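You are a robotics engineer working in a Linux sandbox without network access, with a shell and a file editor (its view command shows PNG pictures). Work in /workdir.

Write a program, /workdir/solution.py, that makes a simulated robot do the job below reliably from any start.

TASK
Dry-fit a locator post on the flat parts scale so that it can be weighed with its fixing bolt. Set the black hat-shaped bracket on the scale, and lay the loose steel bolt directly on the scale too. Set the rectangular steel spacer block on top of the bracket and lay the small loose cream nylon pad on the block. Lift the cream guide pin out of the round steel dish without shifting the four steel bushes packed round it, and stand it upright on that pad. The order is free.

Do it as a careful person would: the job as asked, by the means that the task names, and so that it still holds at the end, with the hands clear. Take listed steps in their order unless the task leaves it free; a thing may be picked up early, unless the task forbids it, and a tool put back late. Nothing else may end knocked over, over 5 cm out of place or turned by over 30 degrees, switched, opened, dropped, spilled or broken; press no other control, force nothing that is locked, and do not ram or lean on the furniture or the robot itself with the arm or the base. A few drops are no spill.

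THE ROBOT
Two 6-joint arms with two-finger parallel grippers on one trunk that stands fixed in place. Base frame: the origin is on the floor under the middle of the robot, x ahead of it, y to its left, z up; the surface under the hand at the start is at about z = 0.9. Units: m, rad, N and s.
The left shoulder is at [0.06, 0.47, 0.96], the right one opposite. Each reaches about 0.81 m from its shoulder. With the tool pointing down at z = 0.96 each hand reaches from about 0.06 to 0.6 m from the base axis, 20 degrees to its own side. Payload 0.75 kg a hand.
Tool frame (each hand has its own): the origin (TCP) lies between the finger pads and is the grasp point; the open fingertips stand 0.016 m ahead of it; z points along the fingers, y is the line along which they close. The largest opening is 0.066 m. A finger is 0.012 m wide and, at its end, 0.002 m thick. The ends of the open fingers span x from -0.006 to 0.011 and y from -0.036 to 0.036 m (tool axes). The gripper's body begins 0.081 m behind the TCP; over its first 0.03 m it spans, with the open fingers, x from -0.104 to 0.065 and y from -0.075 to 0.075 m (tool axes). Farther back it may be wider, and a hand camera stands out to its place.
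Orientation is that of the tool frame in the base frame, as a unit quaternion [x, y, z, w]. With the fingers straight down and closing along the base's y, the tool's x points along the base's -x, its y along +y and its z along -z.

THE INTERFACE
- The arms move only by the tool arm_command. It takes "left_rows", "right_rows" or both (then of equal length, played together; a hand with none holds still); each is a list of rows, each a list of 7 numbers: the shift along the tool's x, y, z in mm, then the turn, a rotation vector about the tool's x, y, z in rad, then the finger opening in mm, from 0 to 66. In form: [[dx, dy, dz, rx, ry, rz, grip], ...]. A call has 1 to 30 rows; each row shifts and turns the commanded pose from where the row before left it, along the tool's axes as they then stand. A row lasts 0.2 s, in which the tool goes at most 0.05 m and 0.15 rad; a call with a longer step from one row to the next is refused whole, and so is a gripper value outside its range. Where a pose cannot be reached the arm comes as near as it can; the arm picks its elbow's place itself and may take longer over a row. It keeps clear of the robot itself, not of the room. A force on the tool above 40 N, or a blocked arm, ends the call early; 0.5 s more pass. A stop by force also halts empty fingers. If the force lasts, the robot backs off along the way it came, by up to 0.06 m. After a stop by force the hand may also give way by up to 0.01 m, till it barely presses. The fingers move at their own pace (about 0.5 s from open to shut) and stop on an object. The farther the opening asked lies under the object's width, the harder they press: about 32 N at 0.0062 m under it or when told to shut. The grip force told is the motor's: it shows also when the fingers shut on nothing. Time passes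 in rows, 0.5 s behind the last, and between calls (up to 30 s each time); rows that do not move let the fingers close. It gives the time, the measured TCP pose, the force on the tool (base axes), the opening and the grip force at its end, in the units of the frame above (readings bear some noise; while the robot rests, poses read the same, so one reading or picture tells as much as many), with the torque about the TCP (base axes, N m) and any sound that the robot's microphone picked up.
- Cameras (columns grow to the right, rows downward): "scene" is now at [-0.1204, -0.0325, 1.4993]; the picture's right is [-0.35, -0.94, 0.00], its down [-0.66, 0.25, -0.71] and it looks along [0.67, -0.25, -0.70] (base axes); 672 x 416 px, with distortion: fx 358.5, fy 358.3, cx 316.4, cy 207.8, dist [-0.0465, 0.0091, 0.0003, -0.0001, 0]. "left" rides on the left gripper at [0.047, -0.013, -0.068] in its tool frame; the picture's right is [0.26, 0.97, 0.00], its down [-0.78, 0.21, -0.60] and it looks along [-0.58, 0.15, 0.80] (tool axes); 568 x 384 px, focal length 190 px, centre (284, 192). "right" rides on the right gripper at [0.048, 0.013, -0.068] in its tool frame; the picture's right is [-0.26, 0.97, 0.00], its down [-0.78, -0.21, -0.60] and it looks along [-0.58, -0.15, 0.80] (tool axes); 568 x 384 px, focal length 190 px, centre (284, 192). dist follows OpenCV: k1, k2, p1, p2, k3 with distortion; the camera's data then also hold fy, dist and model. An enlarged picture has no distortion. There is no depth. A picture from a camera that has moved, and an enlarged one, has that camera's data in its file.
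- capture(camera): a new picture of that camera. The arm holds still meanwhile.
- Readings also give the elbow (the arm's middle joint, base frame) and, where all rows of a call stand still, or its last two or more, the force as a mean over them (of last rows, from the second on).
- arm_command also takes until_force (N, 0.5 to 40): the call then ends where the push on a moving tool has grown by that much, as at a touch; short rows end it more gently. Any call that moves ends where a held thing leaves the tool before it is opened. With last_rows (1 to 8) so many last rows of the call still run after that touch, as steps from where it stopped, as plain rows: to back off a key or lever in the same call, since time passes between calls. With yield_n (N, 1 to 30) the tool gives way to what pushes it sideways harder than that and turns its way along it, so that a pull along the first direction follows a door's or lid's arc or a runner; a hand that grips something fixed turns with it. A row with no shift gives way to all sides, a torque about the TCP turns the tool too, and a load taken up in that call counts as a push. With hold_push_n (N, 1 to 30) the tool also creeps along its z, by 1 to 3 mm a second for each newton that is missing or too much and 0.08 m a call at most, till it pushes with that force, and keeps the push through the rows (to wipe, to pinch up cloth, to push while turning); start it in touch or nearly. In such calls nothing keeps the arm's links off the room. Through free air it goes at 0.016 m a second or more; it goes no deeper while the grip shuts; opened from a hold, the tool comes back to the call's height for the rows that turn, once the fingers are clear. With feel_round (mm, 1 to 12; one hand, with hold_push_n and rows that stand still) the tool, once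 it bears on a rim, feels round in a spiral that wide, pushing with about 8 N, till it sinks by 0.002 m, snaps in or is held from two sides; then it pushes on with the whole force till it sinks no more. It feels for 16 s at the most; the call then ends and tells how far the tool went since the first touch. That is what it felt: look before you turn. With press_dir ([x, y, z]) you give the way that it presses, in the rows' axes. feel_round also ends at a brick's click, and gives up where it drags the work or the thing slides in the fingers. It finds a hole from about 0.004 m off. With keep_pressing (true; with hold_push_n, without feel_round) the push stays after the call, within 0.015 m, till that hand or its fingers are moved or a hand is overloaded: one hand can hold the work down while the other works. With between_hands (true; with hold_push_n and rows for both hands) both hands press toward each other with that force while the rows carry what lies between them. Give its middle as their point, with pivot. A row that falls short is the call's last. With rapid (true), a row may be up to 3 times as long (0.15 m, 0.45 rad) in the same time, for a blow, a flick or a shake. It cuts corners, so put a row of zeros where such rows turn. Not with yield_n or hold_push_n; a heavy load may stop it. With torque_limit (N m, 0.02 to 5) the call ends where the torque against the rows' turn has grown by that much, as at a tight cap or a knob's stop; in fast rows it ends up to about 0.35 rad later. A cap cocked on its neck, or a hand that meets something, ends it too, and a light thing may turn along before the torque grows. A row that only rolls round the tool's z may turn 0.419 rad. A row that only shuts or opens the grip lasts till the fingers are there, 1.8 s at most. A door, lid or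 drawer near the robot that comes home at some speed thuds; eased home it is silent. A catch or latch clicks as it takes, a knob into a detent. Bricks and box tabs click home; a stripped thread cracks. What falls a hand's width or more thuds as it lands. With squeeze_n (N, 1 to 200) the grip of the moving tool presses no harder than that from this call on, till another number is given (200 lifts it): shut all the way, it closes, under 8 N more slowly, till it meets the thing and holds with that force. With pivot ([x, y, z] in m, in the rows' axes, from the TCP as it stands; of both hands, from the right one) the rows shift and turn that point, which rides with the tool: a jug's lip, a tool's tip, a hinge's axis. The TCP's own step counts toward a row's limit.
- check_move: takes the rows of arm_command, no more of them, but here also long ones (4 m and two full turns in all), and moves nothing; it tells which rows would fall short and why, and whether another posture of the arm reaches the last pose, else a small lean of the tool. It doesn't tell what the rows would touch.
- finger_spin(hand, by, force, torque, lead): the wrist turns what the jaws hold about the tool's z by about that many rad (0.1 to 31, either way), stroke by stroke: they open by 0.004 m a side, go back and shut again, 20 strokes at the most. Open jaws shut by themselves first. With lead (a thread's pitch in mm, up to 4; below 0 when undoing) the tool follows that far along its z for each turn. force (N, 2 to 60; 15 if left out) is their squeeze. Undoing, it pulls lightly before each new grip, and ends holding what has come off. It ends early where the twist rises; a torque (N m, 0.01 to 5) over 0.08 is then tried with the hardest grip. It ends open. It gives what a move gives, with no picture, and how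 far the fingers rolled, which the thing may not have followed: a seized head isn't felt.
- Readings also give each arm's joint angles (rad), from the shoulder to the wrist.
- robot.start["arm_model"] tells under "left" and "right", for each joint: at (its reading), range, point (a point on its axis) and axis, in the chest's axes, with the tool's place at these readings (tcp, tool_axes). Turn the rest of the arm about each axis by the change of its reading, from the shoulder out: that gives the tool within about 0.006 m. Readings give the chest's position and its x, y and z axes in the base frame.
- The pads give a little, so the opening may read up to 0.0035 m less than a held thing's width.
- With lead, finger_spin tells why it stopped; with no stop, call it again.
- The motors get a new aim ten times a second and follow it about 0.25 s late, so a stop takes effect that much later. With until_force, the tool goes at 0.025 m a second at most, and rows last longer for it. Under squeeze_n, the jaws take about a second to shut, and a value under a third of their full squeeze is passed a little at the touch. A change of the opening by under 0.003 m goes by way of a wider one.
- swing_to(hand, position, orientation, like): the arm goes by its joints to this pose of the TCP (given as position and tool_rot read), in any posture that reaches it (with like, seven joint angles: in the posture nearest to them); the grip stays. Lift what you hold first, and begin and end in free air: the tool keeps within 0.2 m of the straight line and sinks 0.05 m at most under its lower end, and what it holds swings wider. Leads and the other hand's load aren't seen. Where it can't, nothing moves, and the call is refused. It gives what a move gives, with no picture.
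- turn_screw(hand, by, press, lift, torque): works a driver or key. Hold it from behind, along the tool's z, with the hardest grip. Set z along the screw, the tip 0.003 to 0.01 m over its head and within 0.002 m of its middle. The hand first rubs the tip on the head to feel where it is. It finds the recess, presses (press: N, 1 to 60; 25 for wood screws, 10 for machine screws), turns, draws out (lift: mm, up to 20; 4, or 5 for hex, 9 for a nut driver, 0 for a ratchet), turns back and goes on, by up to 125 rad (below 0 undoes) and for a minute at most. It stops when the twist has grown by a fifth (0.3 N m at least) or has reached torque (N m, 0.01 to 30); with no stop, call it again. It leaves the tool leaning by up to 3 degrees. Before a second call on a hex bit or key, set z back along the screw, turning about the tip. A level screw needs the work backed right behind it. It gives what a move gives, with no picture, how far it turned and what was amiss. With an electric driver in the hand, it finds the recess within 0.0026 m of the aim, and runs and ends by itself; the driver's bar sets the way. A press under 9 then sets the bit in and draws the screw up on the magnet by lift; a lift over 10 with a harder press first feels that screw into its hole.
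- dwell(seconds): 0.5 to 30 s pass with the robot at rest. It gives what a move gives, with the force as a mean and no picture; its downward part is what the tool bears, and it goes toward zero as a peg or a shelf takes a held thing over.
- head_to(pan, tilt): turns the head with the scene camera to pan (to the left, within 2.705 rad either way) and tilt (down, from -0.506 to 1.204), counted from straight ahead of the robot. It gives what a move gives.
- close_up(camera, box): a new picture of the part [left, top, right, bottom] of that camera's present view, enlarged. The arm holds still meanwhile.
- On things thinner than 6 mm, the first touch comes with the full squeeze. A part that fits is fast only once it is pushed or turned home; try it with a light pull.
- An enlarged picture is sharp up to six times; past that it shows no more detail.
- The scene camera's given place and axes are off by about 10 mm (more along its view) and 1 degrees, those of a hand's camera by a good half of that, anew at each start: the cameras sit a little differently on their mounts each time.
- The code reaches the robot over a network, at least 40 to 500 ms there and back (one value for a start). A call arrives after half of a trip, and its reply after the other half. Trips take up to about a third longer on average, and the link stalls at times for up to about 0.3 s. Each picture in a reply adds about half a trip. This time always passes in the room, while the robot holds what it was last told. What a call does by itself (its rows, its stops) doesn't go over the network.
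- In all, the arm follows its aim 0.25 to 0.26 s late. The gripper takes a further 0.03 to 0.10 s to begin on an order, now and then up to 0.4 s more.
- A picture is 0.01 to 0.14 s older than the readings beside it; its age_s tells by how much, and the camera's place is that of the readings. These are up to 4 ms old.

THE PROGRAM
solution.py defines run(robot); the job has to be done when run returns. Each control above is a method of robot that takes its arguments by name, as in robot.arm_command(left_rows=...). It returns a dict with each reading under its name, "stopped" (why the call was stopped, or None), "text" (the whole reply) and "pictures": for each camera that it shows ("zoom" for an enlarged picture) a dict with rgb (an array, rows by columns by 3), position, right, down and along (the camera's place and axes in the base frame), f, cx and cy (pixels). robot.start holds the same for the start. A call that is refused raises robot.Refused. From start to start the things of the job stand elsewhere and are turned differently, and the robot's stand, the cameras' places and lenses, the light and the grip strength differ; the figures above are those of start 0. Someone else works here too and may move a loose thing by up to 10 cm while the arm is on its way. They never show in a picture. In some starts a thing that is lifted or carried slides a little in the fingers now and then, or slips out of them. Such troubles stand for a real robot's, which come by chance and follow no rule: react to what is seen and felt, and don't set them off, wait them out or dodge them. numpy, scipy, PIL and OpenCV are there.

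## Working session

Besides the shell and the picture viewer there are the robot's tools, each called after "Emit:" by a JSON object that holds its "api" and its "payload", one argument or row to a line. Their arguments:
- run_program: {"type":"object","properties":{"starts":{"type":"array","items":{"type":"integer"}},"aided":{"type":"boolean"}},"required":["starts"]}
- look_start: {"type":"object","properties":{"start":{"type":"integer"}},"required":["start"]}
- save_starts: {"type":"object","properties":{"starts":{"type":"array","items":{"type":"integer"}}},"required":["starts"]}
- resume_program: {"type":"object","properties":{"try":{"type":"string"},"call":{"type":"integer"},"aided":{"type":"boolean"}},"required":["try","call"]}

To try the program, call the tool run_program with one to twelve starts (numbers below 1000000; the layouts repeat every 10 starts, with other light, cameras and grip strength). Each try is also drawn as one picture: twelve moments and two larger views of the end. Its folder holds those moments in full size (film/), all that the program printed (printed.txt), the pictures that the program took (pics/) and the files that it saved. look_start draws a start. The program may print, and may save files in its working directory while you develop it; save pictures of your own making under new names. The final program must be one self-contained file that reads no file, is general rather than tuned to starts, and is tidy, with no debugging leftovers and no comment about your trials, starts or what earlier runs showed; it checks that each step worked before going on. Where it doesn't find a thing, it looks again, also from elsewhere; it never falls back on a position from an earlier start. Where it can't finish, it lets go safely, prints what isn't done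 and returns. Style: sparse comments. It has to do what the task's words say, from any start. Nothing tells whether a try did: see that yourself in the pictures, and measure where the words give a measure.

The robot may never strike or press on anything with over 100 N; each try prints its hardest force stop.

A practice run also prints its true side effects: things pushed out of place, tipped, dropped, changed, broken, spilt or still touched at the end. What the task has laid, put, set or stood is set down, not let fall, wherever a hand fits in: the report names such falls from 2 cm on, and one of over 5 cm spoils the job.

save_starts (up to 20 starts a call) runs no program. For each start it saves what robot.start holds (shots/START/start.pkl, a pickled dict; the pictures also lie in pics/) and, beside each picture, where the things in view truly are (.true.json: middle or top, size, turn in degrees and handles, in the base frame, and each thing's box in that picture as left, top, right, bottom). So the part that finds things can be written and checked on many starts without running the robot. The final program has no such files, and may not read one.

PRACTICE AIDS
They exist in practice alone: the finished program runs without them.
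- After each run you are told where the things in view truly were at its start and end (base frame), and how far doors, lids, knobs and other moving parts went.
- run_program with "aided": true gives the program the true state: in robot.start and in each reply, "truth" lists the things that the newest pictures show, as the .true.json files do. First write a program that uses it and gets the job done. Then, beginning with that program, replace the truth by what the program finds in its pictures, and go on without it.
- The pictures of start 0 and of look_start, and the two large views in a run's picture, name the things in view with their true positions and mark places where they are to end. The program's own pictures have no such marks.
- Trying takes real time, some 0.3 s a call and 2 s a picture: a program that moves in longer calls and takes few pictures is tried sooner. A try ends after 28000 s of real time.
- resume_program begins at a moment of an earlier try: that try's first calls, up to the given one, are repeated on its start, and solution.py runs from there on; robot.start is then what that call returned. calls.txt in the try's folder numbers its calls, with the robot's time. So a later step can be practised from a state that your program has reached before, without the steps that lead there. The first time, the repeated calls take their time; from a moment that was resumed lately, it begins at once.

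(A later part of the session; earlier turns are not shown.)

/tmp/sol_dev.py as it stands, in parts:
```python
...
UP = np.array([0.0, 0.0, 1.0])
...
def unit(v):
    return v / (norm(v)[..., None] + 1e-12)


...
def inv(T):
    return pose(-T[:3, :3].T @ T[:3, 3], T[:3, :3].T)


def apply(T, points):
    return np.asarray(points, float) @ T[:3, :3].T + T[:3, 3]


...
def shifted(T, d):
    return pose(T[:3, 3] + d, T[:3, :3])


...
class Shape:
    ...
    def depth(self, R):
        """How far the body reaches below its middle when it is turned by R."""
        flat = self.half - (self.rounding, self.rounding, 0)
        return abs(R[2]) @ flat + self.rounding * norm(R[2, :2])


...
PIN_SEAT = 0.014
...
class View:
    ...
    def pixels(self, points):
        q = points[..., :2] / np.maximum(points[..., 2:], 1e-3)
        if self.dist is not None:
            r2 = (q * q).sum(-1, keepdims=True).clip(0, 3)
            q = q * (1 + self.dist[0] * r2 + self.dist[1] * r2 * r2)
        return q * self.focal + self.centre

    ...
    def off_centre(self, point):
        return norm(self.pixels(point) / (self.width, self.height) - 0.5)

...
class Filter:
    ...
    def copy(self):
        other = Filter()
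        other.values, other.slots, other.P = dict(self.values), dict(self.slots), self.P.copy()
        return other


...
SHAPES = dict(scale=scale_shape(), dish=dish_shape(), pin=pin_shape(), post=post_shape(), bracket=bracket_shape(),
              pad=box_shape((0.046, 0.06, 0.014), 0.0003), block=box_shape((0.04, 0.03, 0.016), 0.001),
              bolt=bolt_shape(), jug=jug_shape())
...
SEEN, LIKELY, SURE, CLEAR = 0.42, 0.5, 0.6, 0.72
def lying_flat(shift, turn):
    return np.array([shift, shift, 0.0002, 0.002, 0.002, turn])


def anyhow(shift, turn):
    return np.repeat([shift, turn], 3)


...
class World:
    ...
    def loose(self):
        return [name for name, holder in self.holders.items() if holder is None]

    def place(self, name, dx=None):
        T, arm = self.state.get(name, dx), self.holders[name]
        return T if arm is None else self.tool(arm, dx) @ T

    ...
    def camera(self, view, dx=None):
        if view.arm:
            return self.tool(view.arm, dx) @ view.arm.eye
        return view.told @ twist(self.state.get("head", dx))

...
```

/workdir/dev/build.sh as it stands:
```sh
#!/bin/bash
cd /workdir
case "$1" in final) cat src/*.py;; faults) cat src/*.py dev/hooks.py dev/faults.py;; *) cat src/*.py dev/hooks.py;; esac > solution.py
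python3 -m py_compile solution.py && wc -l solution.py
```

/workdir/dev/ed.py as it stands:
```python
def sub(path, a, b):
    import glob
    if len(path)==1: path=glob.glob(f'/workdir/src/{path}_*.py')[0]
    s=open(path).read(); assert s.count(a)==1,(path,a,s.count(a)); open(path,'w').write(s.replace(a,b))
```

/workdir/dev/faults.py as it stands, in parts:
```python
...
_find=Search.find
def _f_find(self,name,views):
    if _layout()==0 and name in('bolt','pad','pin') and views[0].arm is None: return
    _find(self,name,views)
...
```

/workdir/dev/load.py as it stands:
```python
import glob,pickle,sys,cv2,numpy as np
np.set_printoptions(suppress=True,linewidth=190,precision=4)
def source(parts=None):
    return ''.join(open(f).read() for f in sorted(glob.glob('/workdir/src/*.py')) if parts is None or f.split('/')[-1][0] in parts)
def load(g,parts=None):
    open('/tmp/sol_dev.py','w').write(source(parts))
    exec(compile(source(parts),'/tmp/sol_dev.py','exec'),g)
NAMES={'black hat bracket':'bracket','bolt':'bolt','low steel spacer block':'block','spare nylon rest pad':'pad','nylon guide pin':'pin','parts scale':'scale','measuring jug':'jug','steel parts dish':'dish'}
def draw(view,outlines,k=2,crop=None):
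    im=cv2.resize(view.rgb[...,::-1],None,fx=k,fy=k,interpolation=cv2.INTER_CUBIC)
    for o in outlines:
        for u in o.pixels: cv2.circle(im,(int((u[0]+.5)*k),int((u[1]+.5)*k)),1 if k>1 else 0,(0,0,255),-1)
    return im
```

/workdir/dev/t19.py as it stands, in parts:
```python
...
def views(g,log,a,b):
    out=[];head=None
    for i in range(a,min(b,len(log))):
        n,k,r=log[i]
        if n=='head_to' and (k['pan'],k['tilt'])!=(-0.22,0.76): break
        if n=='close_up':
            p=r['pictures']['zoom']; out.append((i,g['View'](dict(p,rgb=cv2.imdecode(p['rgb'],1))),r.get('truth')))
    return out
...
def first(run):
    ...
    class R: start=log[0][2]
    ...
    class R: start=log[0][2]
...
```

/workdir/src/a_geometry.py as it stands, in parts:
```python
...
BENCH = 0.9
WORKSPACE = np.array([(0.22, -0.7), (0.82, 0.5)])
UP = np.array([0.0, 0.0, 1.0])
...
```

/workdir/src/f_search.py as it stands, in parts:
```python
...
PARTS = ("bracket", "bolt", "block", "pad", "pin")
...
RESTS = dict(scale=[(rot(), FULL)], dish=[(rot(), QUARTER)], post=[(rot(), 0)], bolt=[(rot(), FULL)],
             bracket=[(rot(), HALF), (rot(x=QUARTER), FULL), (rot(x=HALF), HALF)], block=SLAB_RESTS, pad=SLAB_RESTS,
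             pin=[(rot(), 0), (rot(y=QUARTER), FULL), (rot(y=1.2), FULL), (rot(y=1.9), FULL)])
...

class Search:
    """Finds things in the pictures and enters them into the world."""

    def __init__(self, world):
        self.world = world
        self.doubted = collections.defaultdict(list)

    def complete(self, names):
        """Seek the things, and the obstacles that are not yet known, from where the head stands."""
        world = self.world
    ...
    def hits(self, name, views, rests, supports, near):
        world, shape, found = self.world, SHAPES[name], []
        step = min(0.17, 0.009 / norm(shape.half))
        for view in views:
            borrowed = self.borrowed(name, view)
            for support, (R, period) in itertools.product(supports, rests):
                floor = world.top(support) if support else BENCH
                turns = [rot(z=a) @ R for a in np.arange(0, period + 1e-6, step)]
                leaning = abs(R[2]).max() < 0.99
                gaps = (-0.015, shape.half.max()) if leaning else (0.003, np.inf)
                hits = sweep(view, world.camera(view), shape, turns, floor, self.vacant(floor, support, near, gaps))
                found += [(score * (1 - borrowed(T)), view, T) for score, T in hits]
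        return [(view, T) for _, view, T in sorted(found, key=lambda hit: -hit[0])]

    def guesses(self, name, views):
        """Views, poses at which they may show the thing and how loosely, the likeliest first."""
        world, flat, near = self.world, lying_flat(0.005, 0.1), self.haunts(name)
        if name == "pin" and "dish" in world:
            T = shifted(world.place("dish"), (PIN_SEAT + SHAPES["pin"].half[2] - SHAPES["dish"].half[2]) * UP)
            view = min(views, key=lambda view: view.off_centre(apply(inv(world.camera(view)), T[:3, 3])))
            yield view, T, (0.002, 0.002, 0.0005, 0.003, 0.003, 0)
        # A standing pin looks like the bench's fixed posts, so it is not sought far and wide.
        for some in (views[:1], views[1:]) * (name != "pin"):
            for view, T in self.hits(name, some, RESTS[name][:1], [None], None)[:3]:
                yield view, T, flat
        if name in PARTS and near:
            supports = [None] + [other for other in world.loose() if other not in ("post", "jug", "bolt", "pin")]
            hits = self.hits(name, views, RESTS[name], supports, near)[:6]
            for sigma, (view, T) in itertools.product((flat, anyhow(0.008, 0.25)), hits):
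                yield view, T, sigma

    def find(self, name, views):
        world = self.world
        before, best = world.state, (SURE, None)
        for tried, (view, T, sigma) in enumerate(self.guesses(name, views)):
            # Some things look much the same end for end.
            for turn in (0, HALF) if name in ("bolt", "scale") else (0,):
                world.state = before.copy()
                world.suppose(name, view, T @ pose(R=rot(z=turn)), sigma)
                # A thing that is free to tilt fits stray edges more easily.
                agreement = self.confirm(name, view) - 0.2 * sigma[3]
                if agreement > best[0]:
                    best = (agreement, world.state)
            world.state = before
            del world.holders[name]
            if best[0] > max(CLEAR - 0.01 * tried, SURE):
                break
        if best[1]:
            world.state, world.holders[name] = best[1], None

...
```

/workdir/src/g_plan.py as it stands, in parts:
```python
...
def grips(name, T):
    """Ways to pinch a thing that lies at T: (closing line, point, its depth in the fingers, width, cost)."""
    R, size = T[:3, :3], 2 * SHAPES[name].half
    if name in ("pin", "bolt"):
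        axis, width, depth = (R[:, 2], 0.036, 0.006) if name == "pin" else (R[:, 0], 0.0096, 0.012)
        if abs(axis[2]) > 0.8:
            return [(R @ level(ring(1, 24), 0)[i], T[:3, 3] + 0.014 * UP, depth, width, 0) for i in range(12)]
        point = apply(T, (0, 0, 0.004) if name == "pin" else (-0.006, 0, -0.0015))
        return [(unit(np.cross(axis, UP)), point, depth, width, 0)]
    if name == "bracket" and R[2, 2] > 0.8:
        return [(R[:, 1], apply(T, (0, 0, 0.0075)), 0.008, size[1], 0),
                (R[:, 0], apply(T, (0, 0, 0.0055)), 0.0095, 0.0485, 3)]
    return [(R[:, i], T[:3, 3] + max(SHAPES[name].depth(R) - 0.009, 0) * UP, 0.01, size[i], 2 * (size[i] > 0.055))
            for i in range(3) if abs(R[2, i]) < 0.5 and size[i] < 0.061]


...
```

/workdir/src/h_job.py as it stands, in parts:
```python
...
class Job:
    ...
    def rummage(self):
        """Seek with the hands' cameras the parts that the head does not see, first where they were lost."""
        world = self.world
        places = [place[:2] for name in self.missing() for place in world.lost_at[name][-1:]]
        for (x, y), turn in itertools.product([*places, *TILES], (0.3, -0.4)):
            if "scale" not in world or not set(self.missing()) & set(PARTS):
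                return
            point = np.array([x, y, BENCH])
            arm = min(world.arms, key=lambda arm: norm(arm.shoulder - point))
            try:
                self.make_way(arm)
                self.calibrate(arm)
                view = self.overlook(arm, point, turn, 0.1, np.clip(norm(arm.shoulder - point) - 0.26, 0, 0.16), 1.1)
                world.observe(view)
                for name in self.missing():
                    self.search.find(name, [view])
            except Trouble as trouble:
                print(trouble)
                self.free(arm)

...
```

View /workdir/runs/015_start30/film.png

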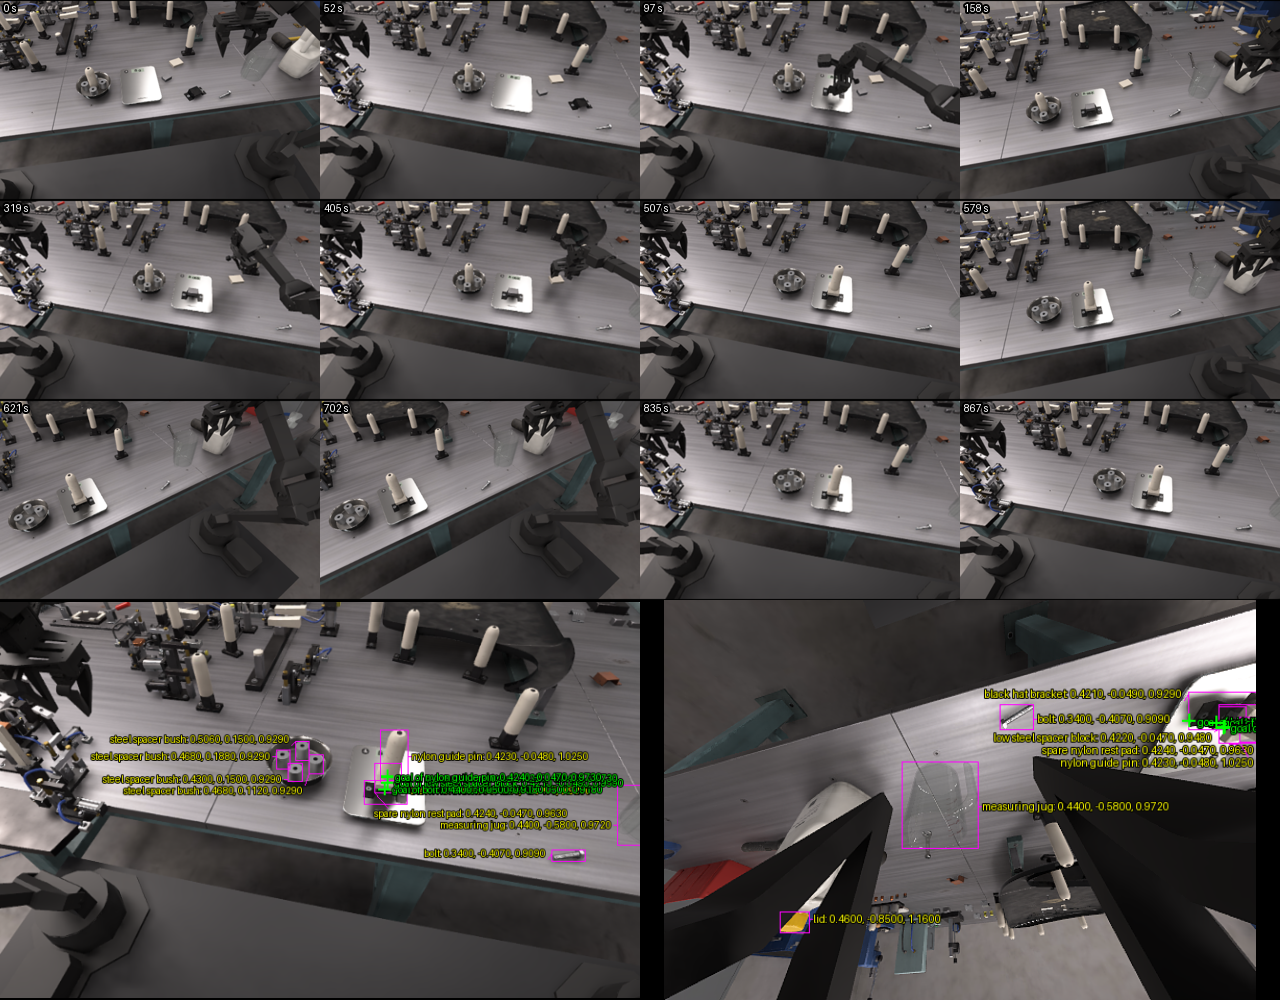

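```bash
cd /workdir && grep -E "see (left|right) +bolt [0-9.]+\[[^]]*\] \|" runs/015_start30/trace.txt | awk -F'[][]' '{split($3,a," "); key=$2" "a[2]; if (a[4]>=0.6) print "["$2"]",a[2],a[4],$4}' | uniq | awk 'NR%2==0' | cut -c1-100 | head -40; grep -E "plan bolt|TROUBLE" runs/015_start30/trace.txt | cut -c1-130 | head -20
```

```text
[115] right 0.66 220.3 146.   -0.5
[115] right 0.69 220.1 145.   -0.5
[156] left 0.62 -65.1 684.4  -0.5
[156] left 0.70 -65.1 683.4  -0.5
[248] left 0.70 318.1 834.5  -0.5
[268] left 0.64 449.7 745.   -0.5
[268] left 0.64 449.7 745.   -0.5
[268] left 0.62 475.5 769.6  -0.5
[288] left 0.66 429.2 745.6  -0.5
[288] left 0.67 429.3 745.7  -0.5
[288] left 0.64 430.2 745.   -0.5
[308] left 0.67 427.9 744.6  -0.5
[308] left 0.62 430.4 744.5  -0.5
[308] left 0.67 427.9 744.6  -0.5
[308] left 0.62 430.4 744.5  -0.5
[308] left 0.67 427.1 744.5   0.4
[308] left 0.63 429.2 744.8   0.5
[310] left 0.68 430.6 745.3  -0.5
[310] left 0.70 430.2 745.1   0.7
[313] right 0.62 467.1 717.2  -0.5
[313] right 0.62 467.1 717.2  -0.5
[333] left 0.64 428.5 745.3  -0.5
[333] left 0.62 430.3 745.1  -0.5
[333] left 0.64 428.5 745.3  -0.5
[333] left 0.62 430.3 745.1  -0.5
[333] left 0.60 428.2 745.6  -0.6
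[333] left 0.65 428.1 745.   -0.5
[333] left 0.62 310.2 839.3  -5.3
[335] left 0.68 432.4 745.7  -0.5
[335] left 0.68 432.4 745.7  -0.5
[335] left 0.67 430.8 746.2  -0.2
[335] left 0.64 431.7 745.6   0.2
[338] right 0.78 334.7 827.7   1.4
[340] right 0.62  97.  264.6  -0.5
[345] left 0.90 326.  739.6  -0.5
[373] left 0.62 428.4 744.7  -0.5
[373] left 0.62 428.9 744.9  -0.5
[373] left 0.61 312.6 851.2  -0.5
[373] left 0.62 422.4 639.3   1.2
[373] left 0.65 422.9 640.5   1.9
[29] TROUBLE the bracket is not where it was
[122] plan bolt right cost 2.0 (0.7) w 0.0096 [ 562.3 -270.7  918.7] pitch 12 yaw -255 -> [490.3 -93.2 937.1] pitch 12 yaw 90
[129] TROUBLE the bolt has shifted
[129] plan bolt right cost 1.6 (1.2) w 0.0096 [ 559.2 -265.3  916.8] pitch 22 yaw -70 -> [491.3 -85.2 935.6] pitch 30 yaw 90
[134] TROUBLE the bolt is not where it was
[156] plan bolt left cost 3.1 (0.9) w 0.0096 [275.  278.1 917. ] pitch 40 yaw -92 -> [490.4 -33.7 935.3] pitch 40 yaw -91
[159] TROUBLE the bolt is not where it was
[248] TROUBLE no grip brings the bolt to its place
[268] TROUBLE no grip brings the bolt to its place
[288] TROUBLE no grip brings the bolt to its place
[313] TROUBLE no grip brings the bolt to its place
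[345] plan bolt left cost 14.6 (11.7) w 0.0096 [663.4 347.  916.2] pitch 46 yaw -79 -> [491.  -30.6 934.3] pitch 46 yaw -91
[346] TROUBLE the left arm did not get where it was sent
[347] TROUBLE the left arm stopped: out of reach
[349] TROUBLE the left arm stopped: stopped in row 5 (left hand): the force on the tool passed its limit at 66 N (the readings are
[350] TROUBLE the left arm stopped: out of reach
```

```bash
cd /workdir && python3 - <<'EOF'
import pickle,cv2,numpy as np,sys
sys.path.insert(0,'dev')
from load import *
log=pickle.load(open('runs/015_start30/log.pkl','rb'))
ims=[]
for i in range(200,375):
    n,k,r=log[i]
    if n=='capture' and k['camera']!='scene':
        p=r['pictures'][k['camera']]
        if i>335 and i<345 or i>=350: print(i,k['camera'],np.round(p['position'],2),np.round(p['along'],2)); ims.append(cv2.imdecode(p['rgb'],1)[...,::-1])
cv2.imwrite('view/a.png',np.vstack([np.hstack(ims[i:i+2]) for i in (0,2,4)]))
EOF
```

```text
338 right [ 0.33 -0.3   1.16] [ 0.52  0.47 -0.71]
340 right [ 0.31 -0.26  1.16] [ 0.68  0.04 -0.73]
343 left [0.32 0.28 1.16] [ 0.48 -0.45 -0.76]
373 left [0.46 0.39 1.16] [ 0.62 -0.21 -0.75]Traceback (most recent call last):
  File "<stdin>", line 11, in <module>
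    return _nx.concatenate(arrs, 1, dtype=dtype, casting=casting)
           ~~~~~~~~~~~~~~~^^^^^^^^^^^^^^^^^^^^^^^^^^^^^^^^^^^^^^^
ValueError: need at least one array to concatenate
```

View /workdir/view/a.png

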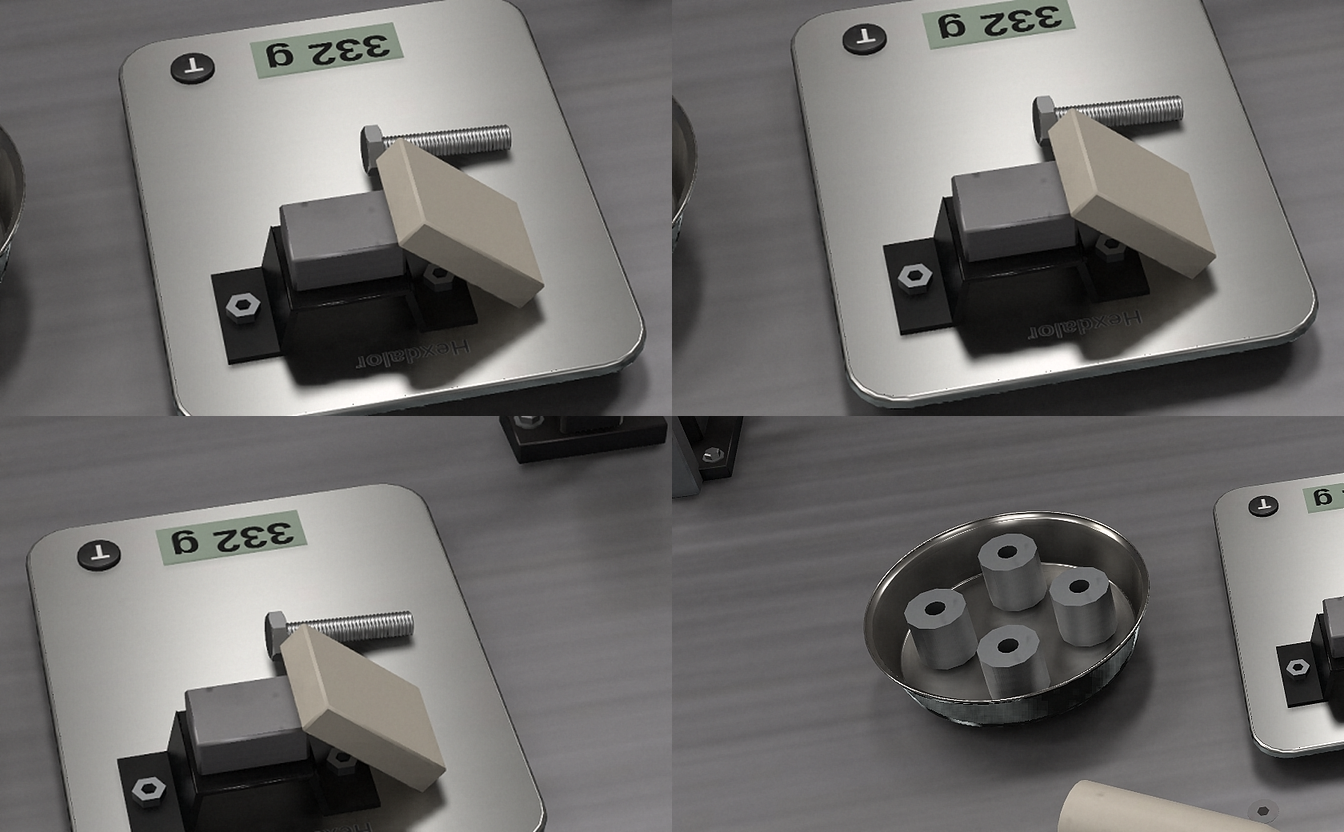

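```bash
cd /workdir && cat > /tmp/e1.py <<'EOF'
import sys
sys.path.insert(0,'dev')
from ed import sub
s=open('src/f_search.py').read()
a=s.index('    def guesses('); b=s.index('            # Some things look much')
sub('f',s[a:b],'''    def guesses(self, name, views, around):
        """Views, poses at which they may show the thing and how loosely, the likeliest first."""
        world, flat, haunts = self.world, lying_flat(0.005, 0.1), self.haunts(name)
        if name == "pin" and "dish" in world:
            T = shifted(world.place("dish"), (PIN_SEAT + SHAPES["pin"].half[2] - SHAPES["dish"].half[2]) * UP)
            view = min(views, key=lambda view: view.off_centre(apply(inv(world.camera(view)), T[:3, 3])))
            yield view, T, (0.002, 0.002, 0.0005, 0.003, 0.003, 0)
        # A standing pin looks like the bench's fixed posts, so it is not sought far and wide.
        for some in (views[:1], views[1:]) * (name != "pin"):
            for view, T in self.hits(name, some, RESTS[name][:1], [None], around)[:3]:
                yield view, T, flat
        if name in PARTS and haunts:
            supports = [None] + [other for other in world.loose() if other not in ("post", "jug", "bolt", "pin")]
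            hits = self.hits(name, views, RESTS[name], supports, around or haunts)[:6]
            yield from ((view, T, flat) for view, T in hits if not leaning(T))
            yield from ((view, T, anyhow(0.012, 0.2)) for view, T in hits)

    def find(self, name, views, around=()):
        world = self.world
        before, best = world.state, (SURE, None)
        for tried, (view, T, sigma) in enumerate(self.guesses(name, views, around)):
''')
sub('f','''                leaning = abs(R[2]).max() < 0.99
                gaps = (-0.015, shape.half.max()) if leaning else (0.003, np.inf)
''','''                gaps = (-0.015, shape.half.max()) if leaning(R) else (0.003, np.inf)
''')
sub('f','''class Search:
''','''def leaning(R):
    return abs(R[2, :3]).max() < 0.99


class Search:
''')
sub('h','self.search.find(name, [view])','self.search.find(name, [view], [point])')
sub('g','''        point = apply(T, (0, 0, 0.004) if name == "pin" else (-0.006, 0, -0.0015))
        return [(unit(np.cross(axis, UP)), point, depth, width, 0)]
''','''        middle = apply(T, (0, 0, 0.004) if name == "pin" else (-0.006, 0, -0.0015))
        return [(unit(np.cross(axis, UP)), middle + off * axis, depth, width, 200 * abs(off))
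                for off in ((0, -0.025, 0.025) if name == "pin" else (0, 0.015))]
''')
sub('g','''    return [(R[:, i], T[:3, 3] + max(SHAPES[name].depth(R) - 0.009, 0) * UP, 0.01, size[i], 2 * (size[i] > 0.055))
''','''    above = (size / 2 / abs(R[2]).clip(0.01)).min()
    return [(R[:, i], T[:3, 3] + max(above - 0.009, 0) * UP, 0.01, size[i], 2 * (size[i] > 0.055))
''')
EOF
python3 /tmp/e1.py; sed -i 's/def _f_find(self,name,views):/def _f_find(self,name,views,*a):/; s/_find(self,name,views)$/_find(self,name,views,*a)/' dev/faults.py; cat dev/t18.py | head -30; cat dev/replay.py | head -40; export OMP_NUM_THREADS=1; time python3 dev/t19.py runs/014_start33:121:pin,pad runs/014_start34:146:pin runs/015_start34:153:pad,pin 2>&1 | cut -c1-900
```

```text
"""lying pin: planner coverage"""
import sys; sys.path.insert(0,'dev')
from t11 import *
rng=np.random.default_rng(1)
for s in eval(sys.argv[1]):
    w=scene(s); P=Planner(w)
    for n in PARTS[:4]:
        arm,g,_=P.transfer(n,SUPPORT[n],0); c,g,spot=P.placing(arm,n,SUPPORT[n],[g]); w.state.values[n]=P.seat(SUPPORT[n])@spot
    d=w.place('dish')[:3,3]; out=[]
    for k in range(int(sys.argv[2])):
        a=rng.uniform(-1.5,1.5)
        if k%2: p=d+(rng.uniform(-.02,.02),rng.uniform(-.02,.02),.022+.018)
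        else:
            while 1:
                p=np.r_[d[:2]+rng.uniform(-.15,.15,2),.918]; T=pose(p,rot(z=a)@rot(y=np.pi/2))
                if p[0]>.3 and min(SHAPES[o].distance(apply(inv(w.place(o))@T,SHAPES['pin'].cloud())).min() for o in ('dish','scale'))>0: break
        w.state.values['pin']=pose(p,rot(z=a)@rot(y=np.pi/2))
        tag=f"{'dish' if k%2 else (1000*p[:2]).round()} a{np.degrees(a):.0f}"
        for _ in range(4):
            r=P.transfer('pin','pad',0)
            if r is None: tag+=' X'; break
            arm,g,su=r; c,g,spot=P.placing(arm,'pin',su,[g]); T=w.state.values['pin']=P.seat(su)@spot
            tag+=f" | {arm.side} {su} {c:.0f} {(1000*T[:3,3]).round()} {T[:3,2].round(1)}"
            if su: break
        out.append(tag)
    print(s,*out,sep='\n  ')
"""python3 dev/replay.py RUN_DIR [upto] : replays logged replies through the present source; draws fits into /tmp/fit"""
import sys,pickle,cv2,os,glob,shutil
sys.path.insert(0,'/workdir/dev')
from load import source
class End(BaseException): pass
class Replay:
    class Refused(Exception): pass
    def __init__(s,log,upto): s.log=log; s.start=log[0][2]; s.i=0; s.upto=upto
    def __getattr__(s,name):
        def f(**k):
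            s.i+=1
            if s.i>=min(len(s.log),s.upto+1): raise End
            n,kk,r=s.log[s.i]
            if n!=name: print('DIVERGED',s.i,n,name); raise End
            if isinstance(r,str): raise s.Refused(r)
            return dict(r,pictures={c:dict(p,rgb=cv2.imdecode(p['rgb'],1)) for c,p in r['pictures'].items()})
        return f
def replay(d,upto=9999,echo=True):
    g={}; src=source()+open('/workdir/dev/hooks.py').read(); open('/tmp/sol_dev.py','w').write(src); exec(compile(src,'/tmp/sol_dev.py','exec'),g)
    shutil.rmtree('/tmp/fit',ignore_errors=True); os.makedirs('/tmp/fit')
    g['_G'].update(replay=True,draw='/tmp/fit',echo=echo)
    J=g['Job'].__init__
    def init(s,r): g['job']=s; J(s,r)
    g['Job'].__init__=init
    try: g['run'](Replay(pickle.load(open(d+'/log.pkl','rb')),upto))
    except End: pass
    return g
if __name__=='__main__': replay(sys.argv[1],int(sys.argv[2]) if len(sys.argv)>2 else 9999)
runs/014_start33:121:pin,pad 177s
 pin 0.00@[525  80 969]z1.00 pin 0.96@[360   7 918]z-0.00 pad 0.52@[ 806 -395  907]z1.00 pad 0.39@[ 768 -381  907]z1.00 pad 0.16@[512 -12 907]z1.00 pad 0.36@[799 392 907]z1.00 pad 0.40@[761 279 907]z1.00 pad nan@[613 375 907]z1.00 pad 0.43@[ 481 -140  928]z0.75 pad 0.14@[ 481 -146  932]z0.82 pad 0.78@[ 461 -146  944]z0.73
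 pin: err [-1.  1.  1.] true [0.356, 0.011, 0.917] tilt 91 pad: err [-0. -1. -0.] true [0.456, -0.14, 0.944] tilt 43
runs/014_start34:146:pin 98s
 pin 0.00@[454 136 969]z1.00 pin 0.39@[316 269 918]z-0.00 pin 0.30@[445 266 918]z0.00 pin 0.87@[485  18 948]z0.22
 pin: err [ 1. -1.  1.] true [0.482, 0.032, 0.947] tilt 78
runs/015_start34:153:pad,pin 173s
 pad 0.00@[470  23 907]z1.00 pad 0.23@[415  42 907]z1.00 pad 0.29@[ 774 -454  907]z1.00 pad 0.47@[802 330 907]z1.00 pad 0.43@[726 468 907]z1.00 pad 0.51@[672 431 907]z1.00 pad 0.51@[ 244 -104  923]z0.00 pad 0.33@[434  18 941]z-0.00 pad 0.47@[ 244 -107  923]z0.00 pad 0.33@[414  43 907]z1.00 pad 0.57@[245 -45 923]z-0.00 pad 0.00@[460  13 918]z0.92 pad 0.00@[ 243 -100  923]z0.00 pad 0.19@[466 -13 955]z-0.12 pad 0.51@[ 241 -133  937]z0.24 pad 0.46@[418  47 905]z0.99 pad 0.82@[264 -45 908]z-0.39 pin 0.00@[454 135 969]z1.00 pin 0.65@[424  45 962]z-0.00 pin 0.61@[425  46 962]z-0.00 pin 0.73@[468  43 918]z-0.00
 pad: err [-162.  -22.  -40.] true [0.425, -0.008, 0.948] tilt 66 pin: err [ 37.  -5. -36.] true [0.43, 0.063, 0.954] tilt 70
real	3m11.610s
user	5m13.955s
sys	0m41.050s
```

```bash
cd /workdir && cat > /tmp/d2.py <<'EOF'
import sys; sys.argv=['x','a']
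sys.path.insert(0,'/workdir/dev')
from t19 import *
g={}; load(g); ims=[]
for s in range(20,30):
    log=pickle.load(open(f'runs/013_start{s}/log.pkl','rb'))
    p=log[4][2]['pictures']['scene']; v=g['View'](dict(p,rgb=cv2.imdecode(p['rgb'],1)))
    x,y=np.mgrid[.9:.15:-.004,.6:-.8:-.004]
    u=v.pixels(g['apply'](g['inv'](v.told),np.dstack([x,y,0*x+.9]))).astype(np.float32)
    im=cv2.remap(v.rgb,u,None,cv2.INTER_LINEAR)[...,::-1].copy()
    for xx in (.28,.75): cv2.line(im,(0,int((.9-xx)/.004)),(400,int((.9-xx)/.004)),(0,0,255),1)
    for yy in (.3,): cv2.line(im,(int((.6-yy)/.004),0),(int((.6-yy)/.004),400),(0,0,255),1)
    ims.append(im)
ims+=[0*im]*2
cv2.imwrite('view/b.png',np.vstack([np.hstack(ims[i:i+4]) for i in (0,4,8)]))
EOF
python3 /tmp/d2.py
```

```text
(no output)
```

View /workdir/view/b.png

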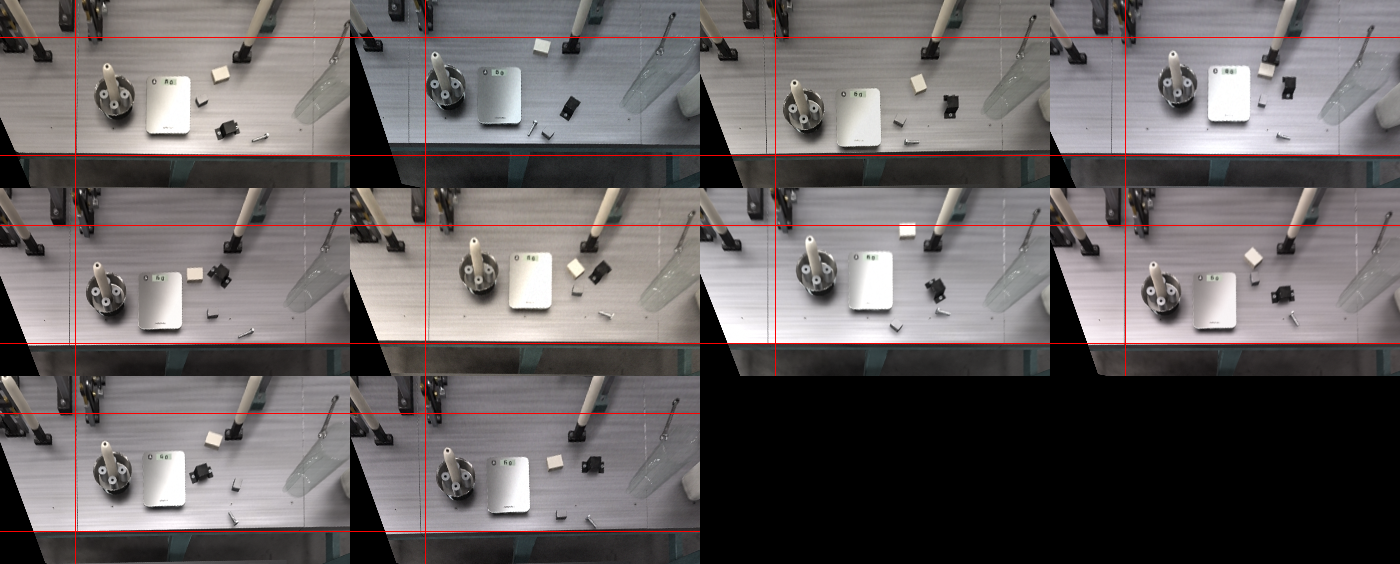

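```bash
cd /workdir && sed -i 's/WORKSPACE = np.array(\[(0.22, -0.7)/WORKSPACE = np.array([(0.28, -0.7)/' src/a_geometry.py && dev/build.sh && cp solution.py dev/solution_016.py
```

```text
1796 solution.py
```

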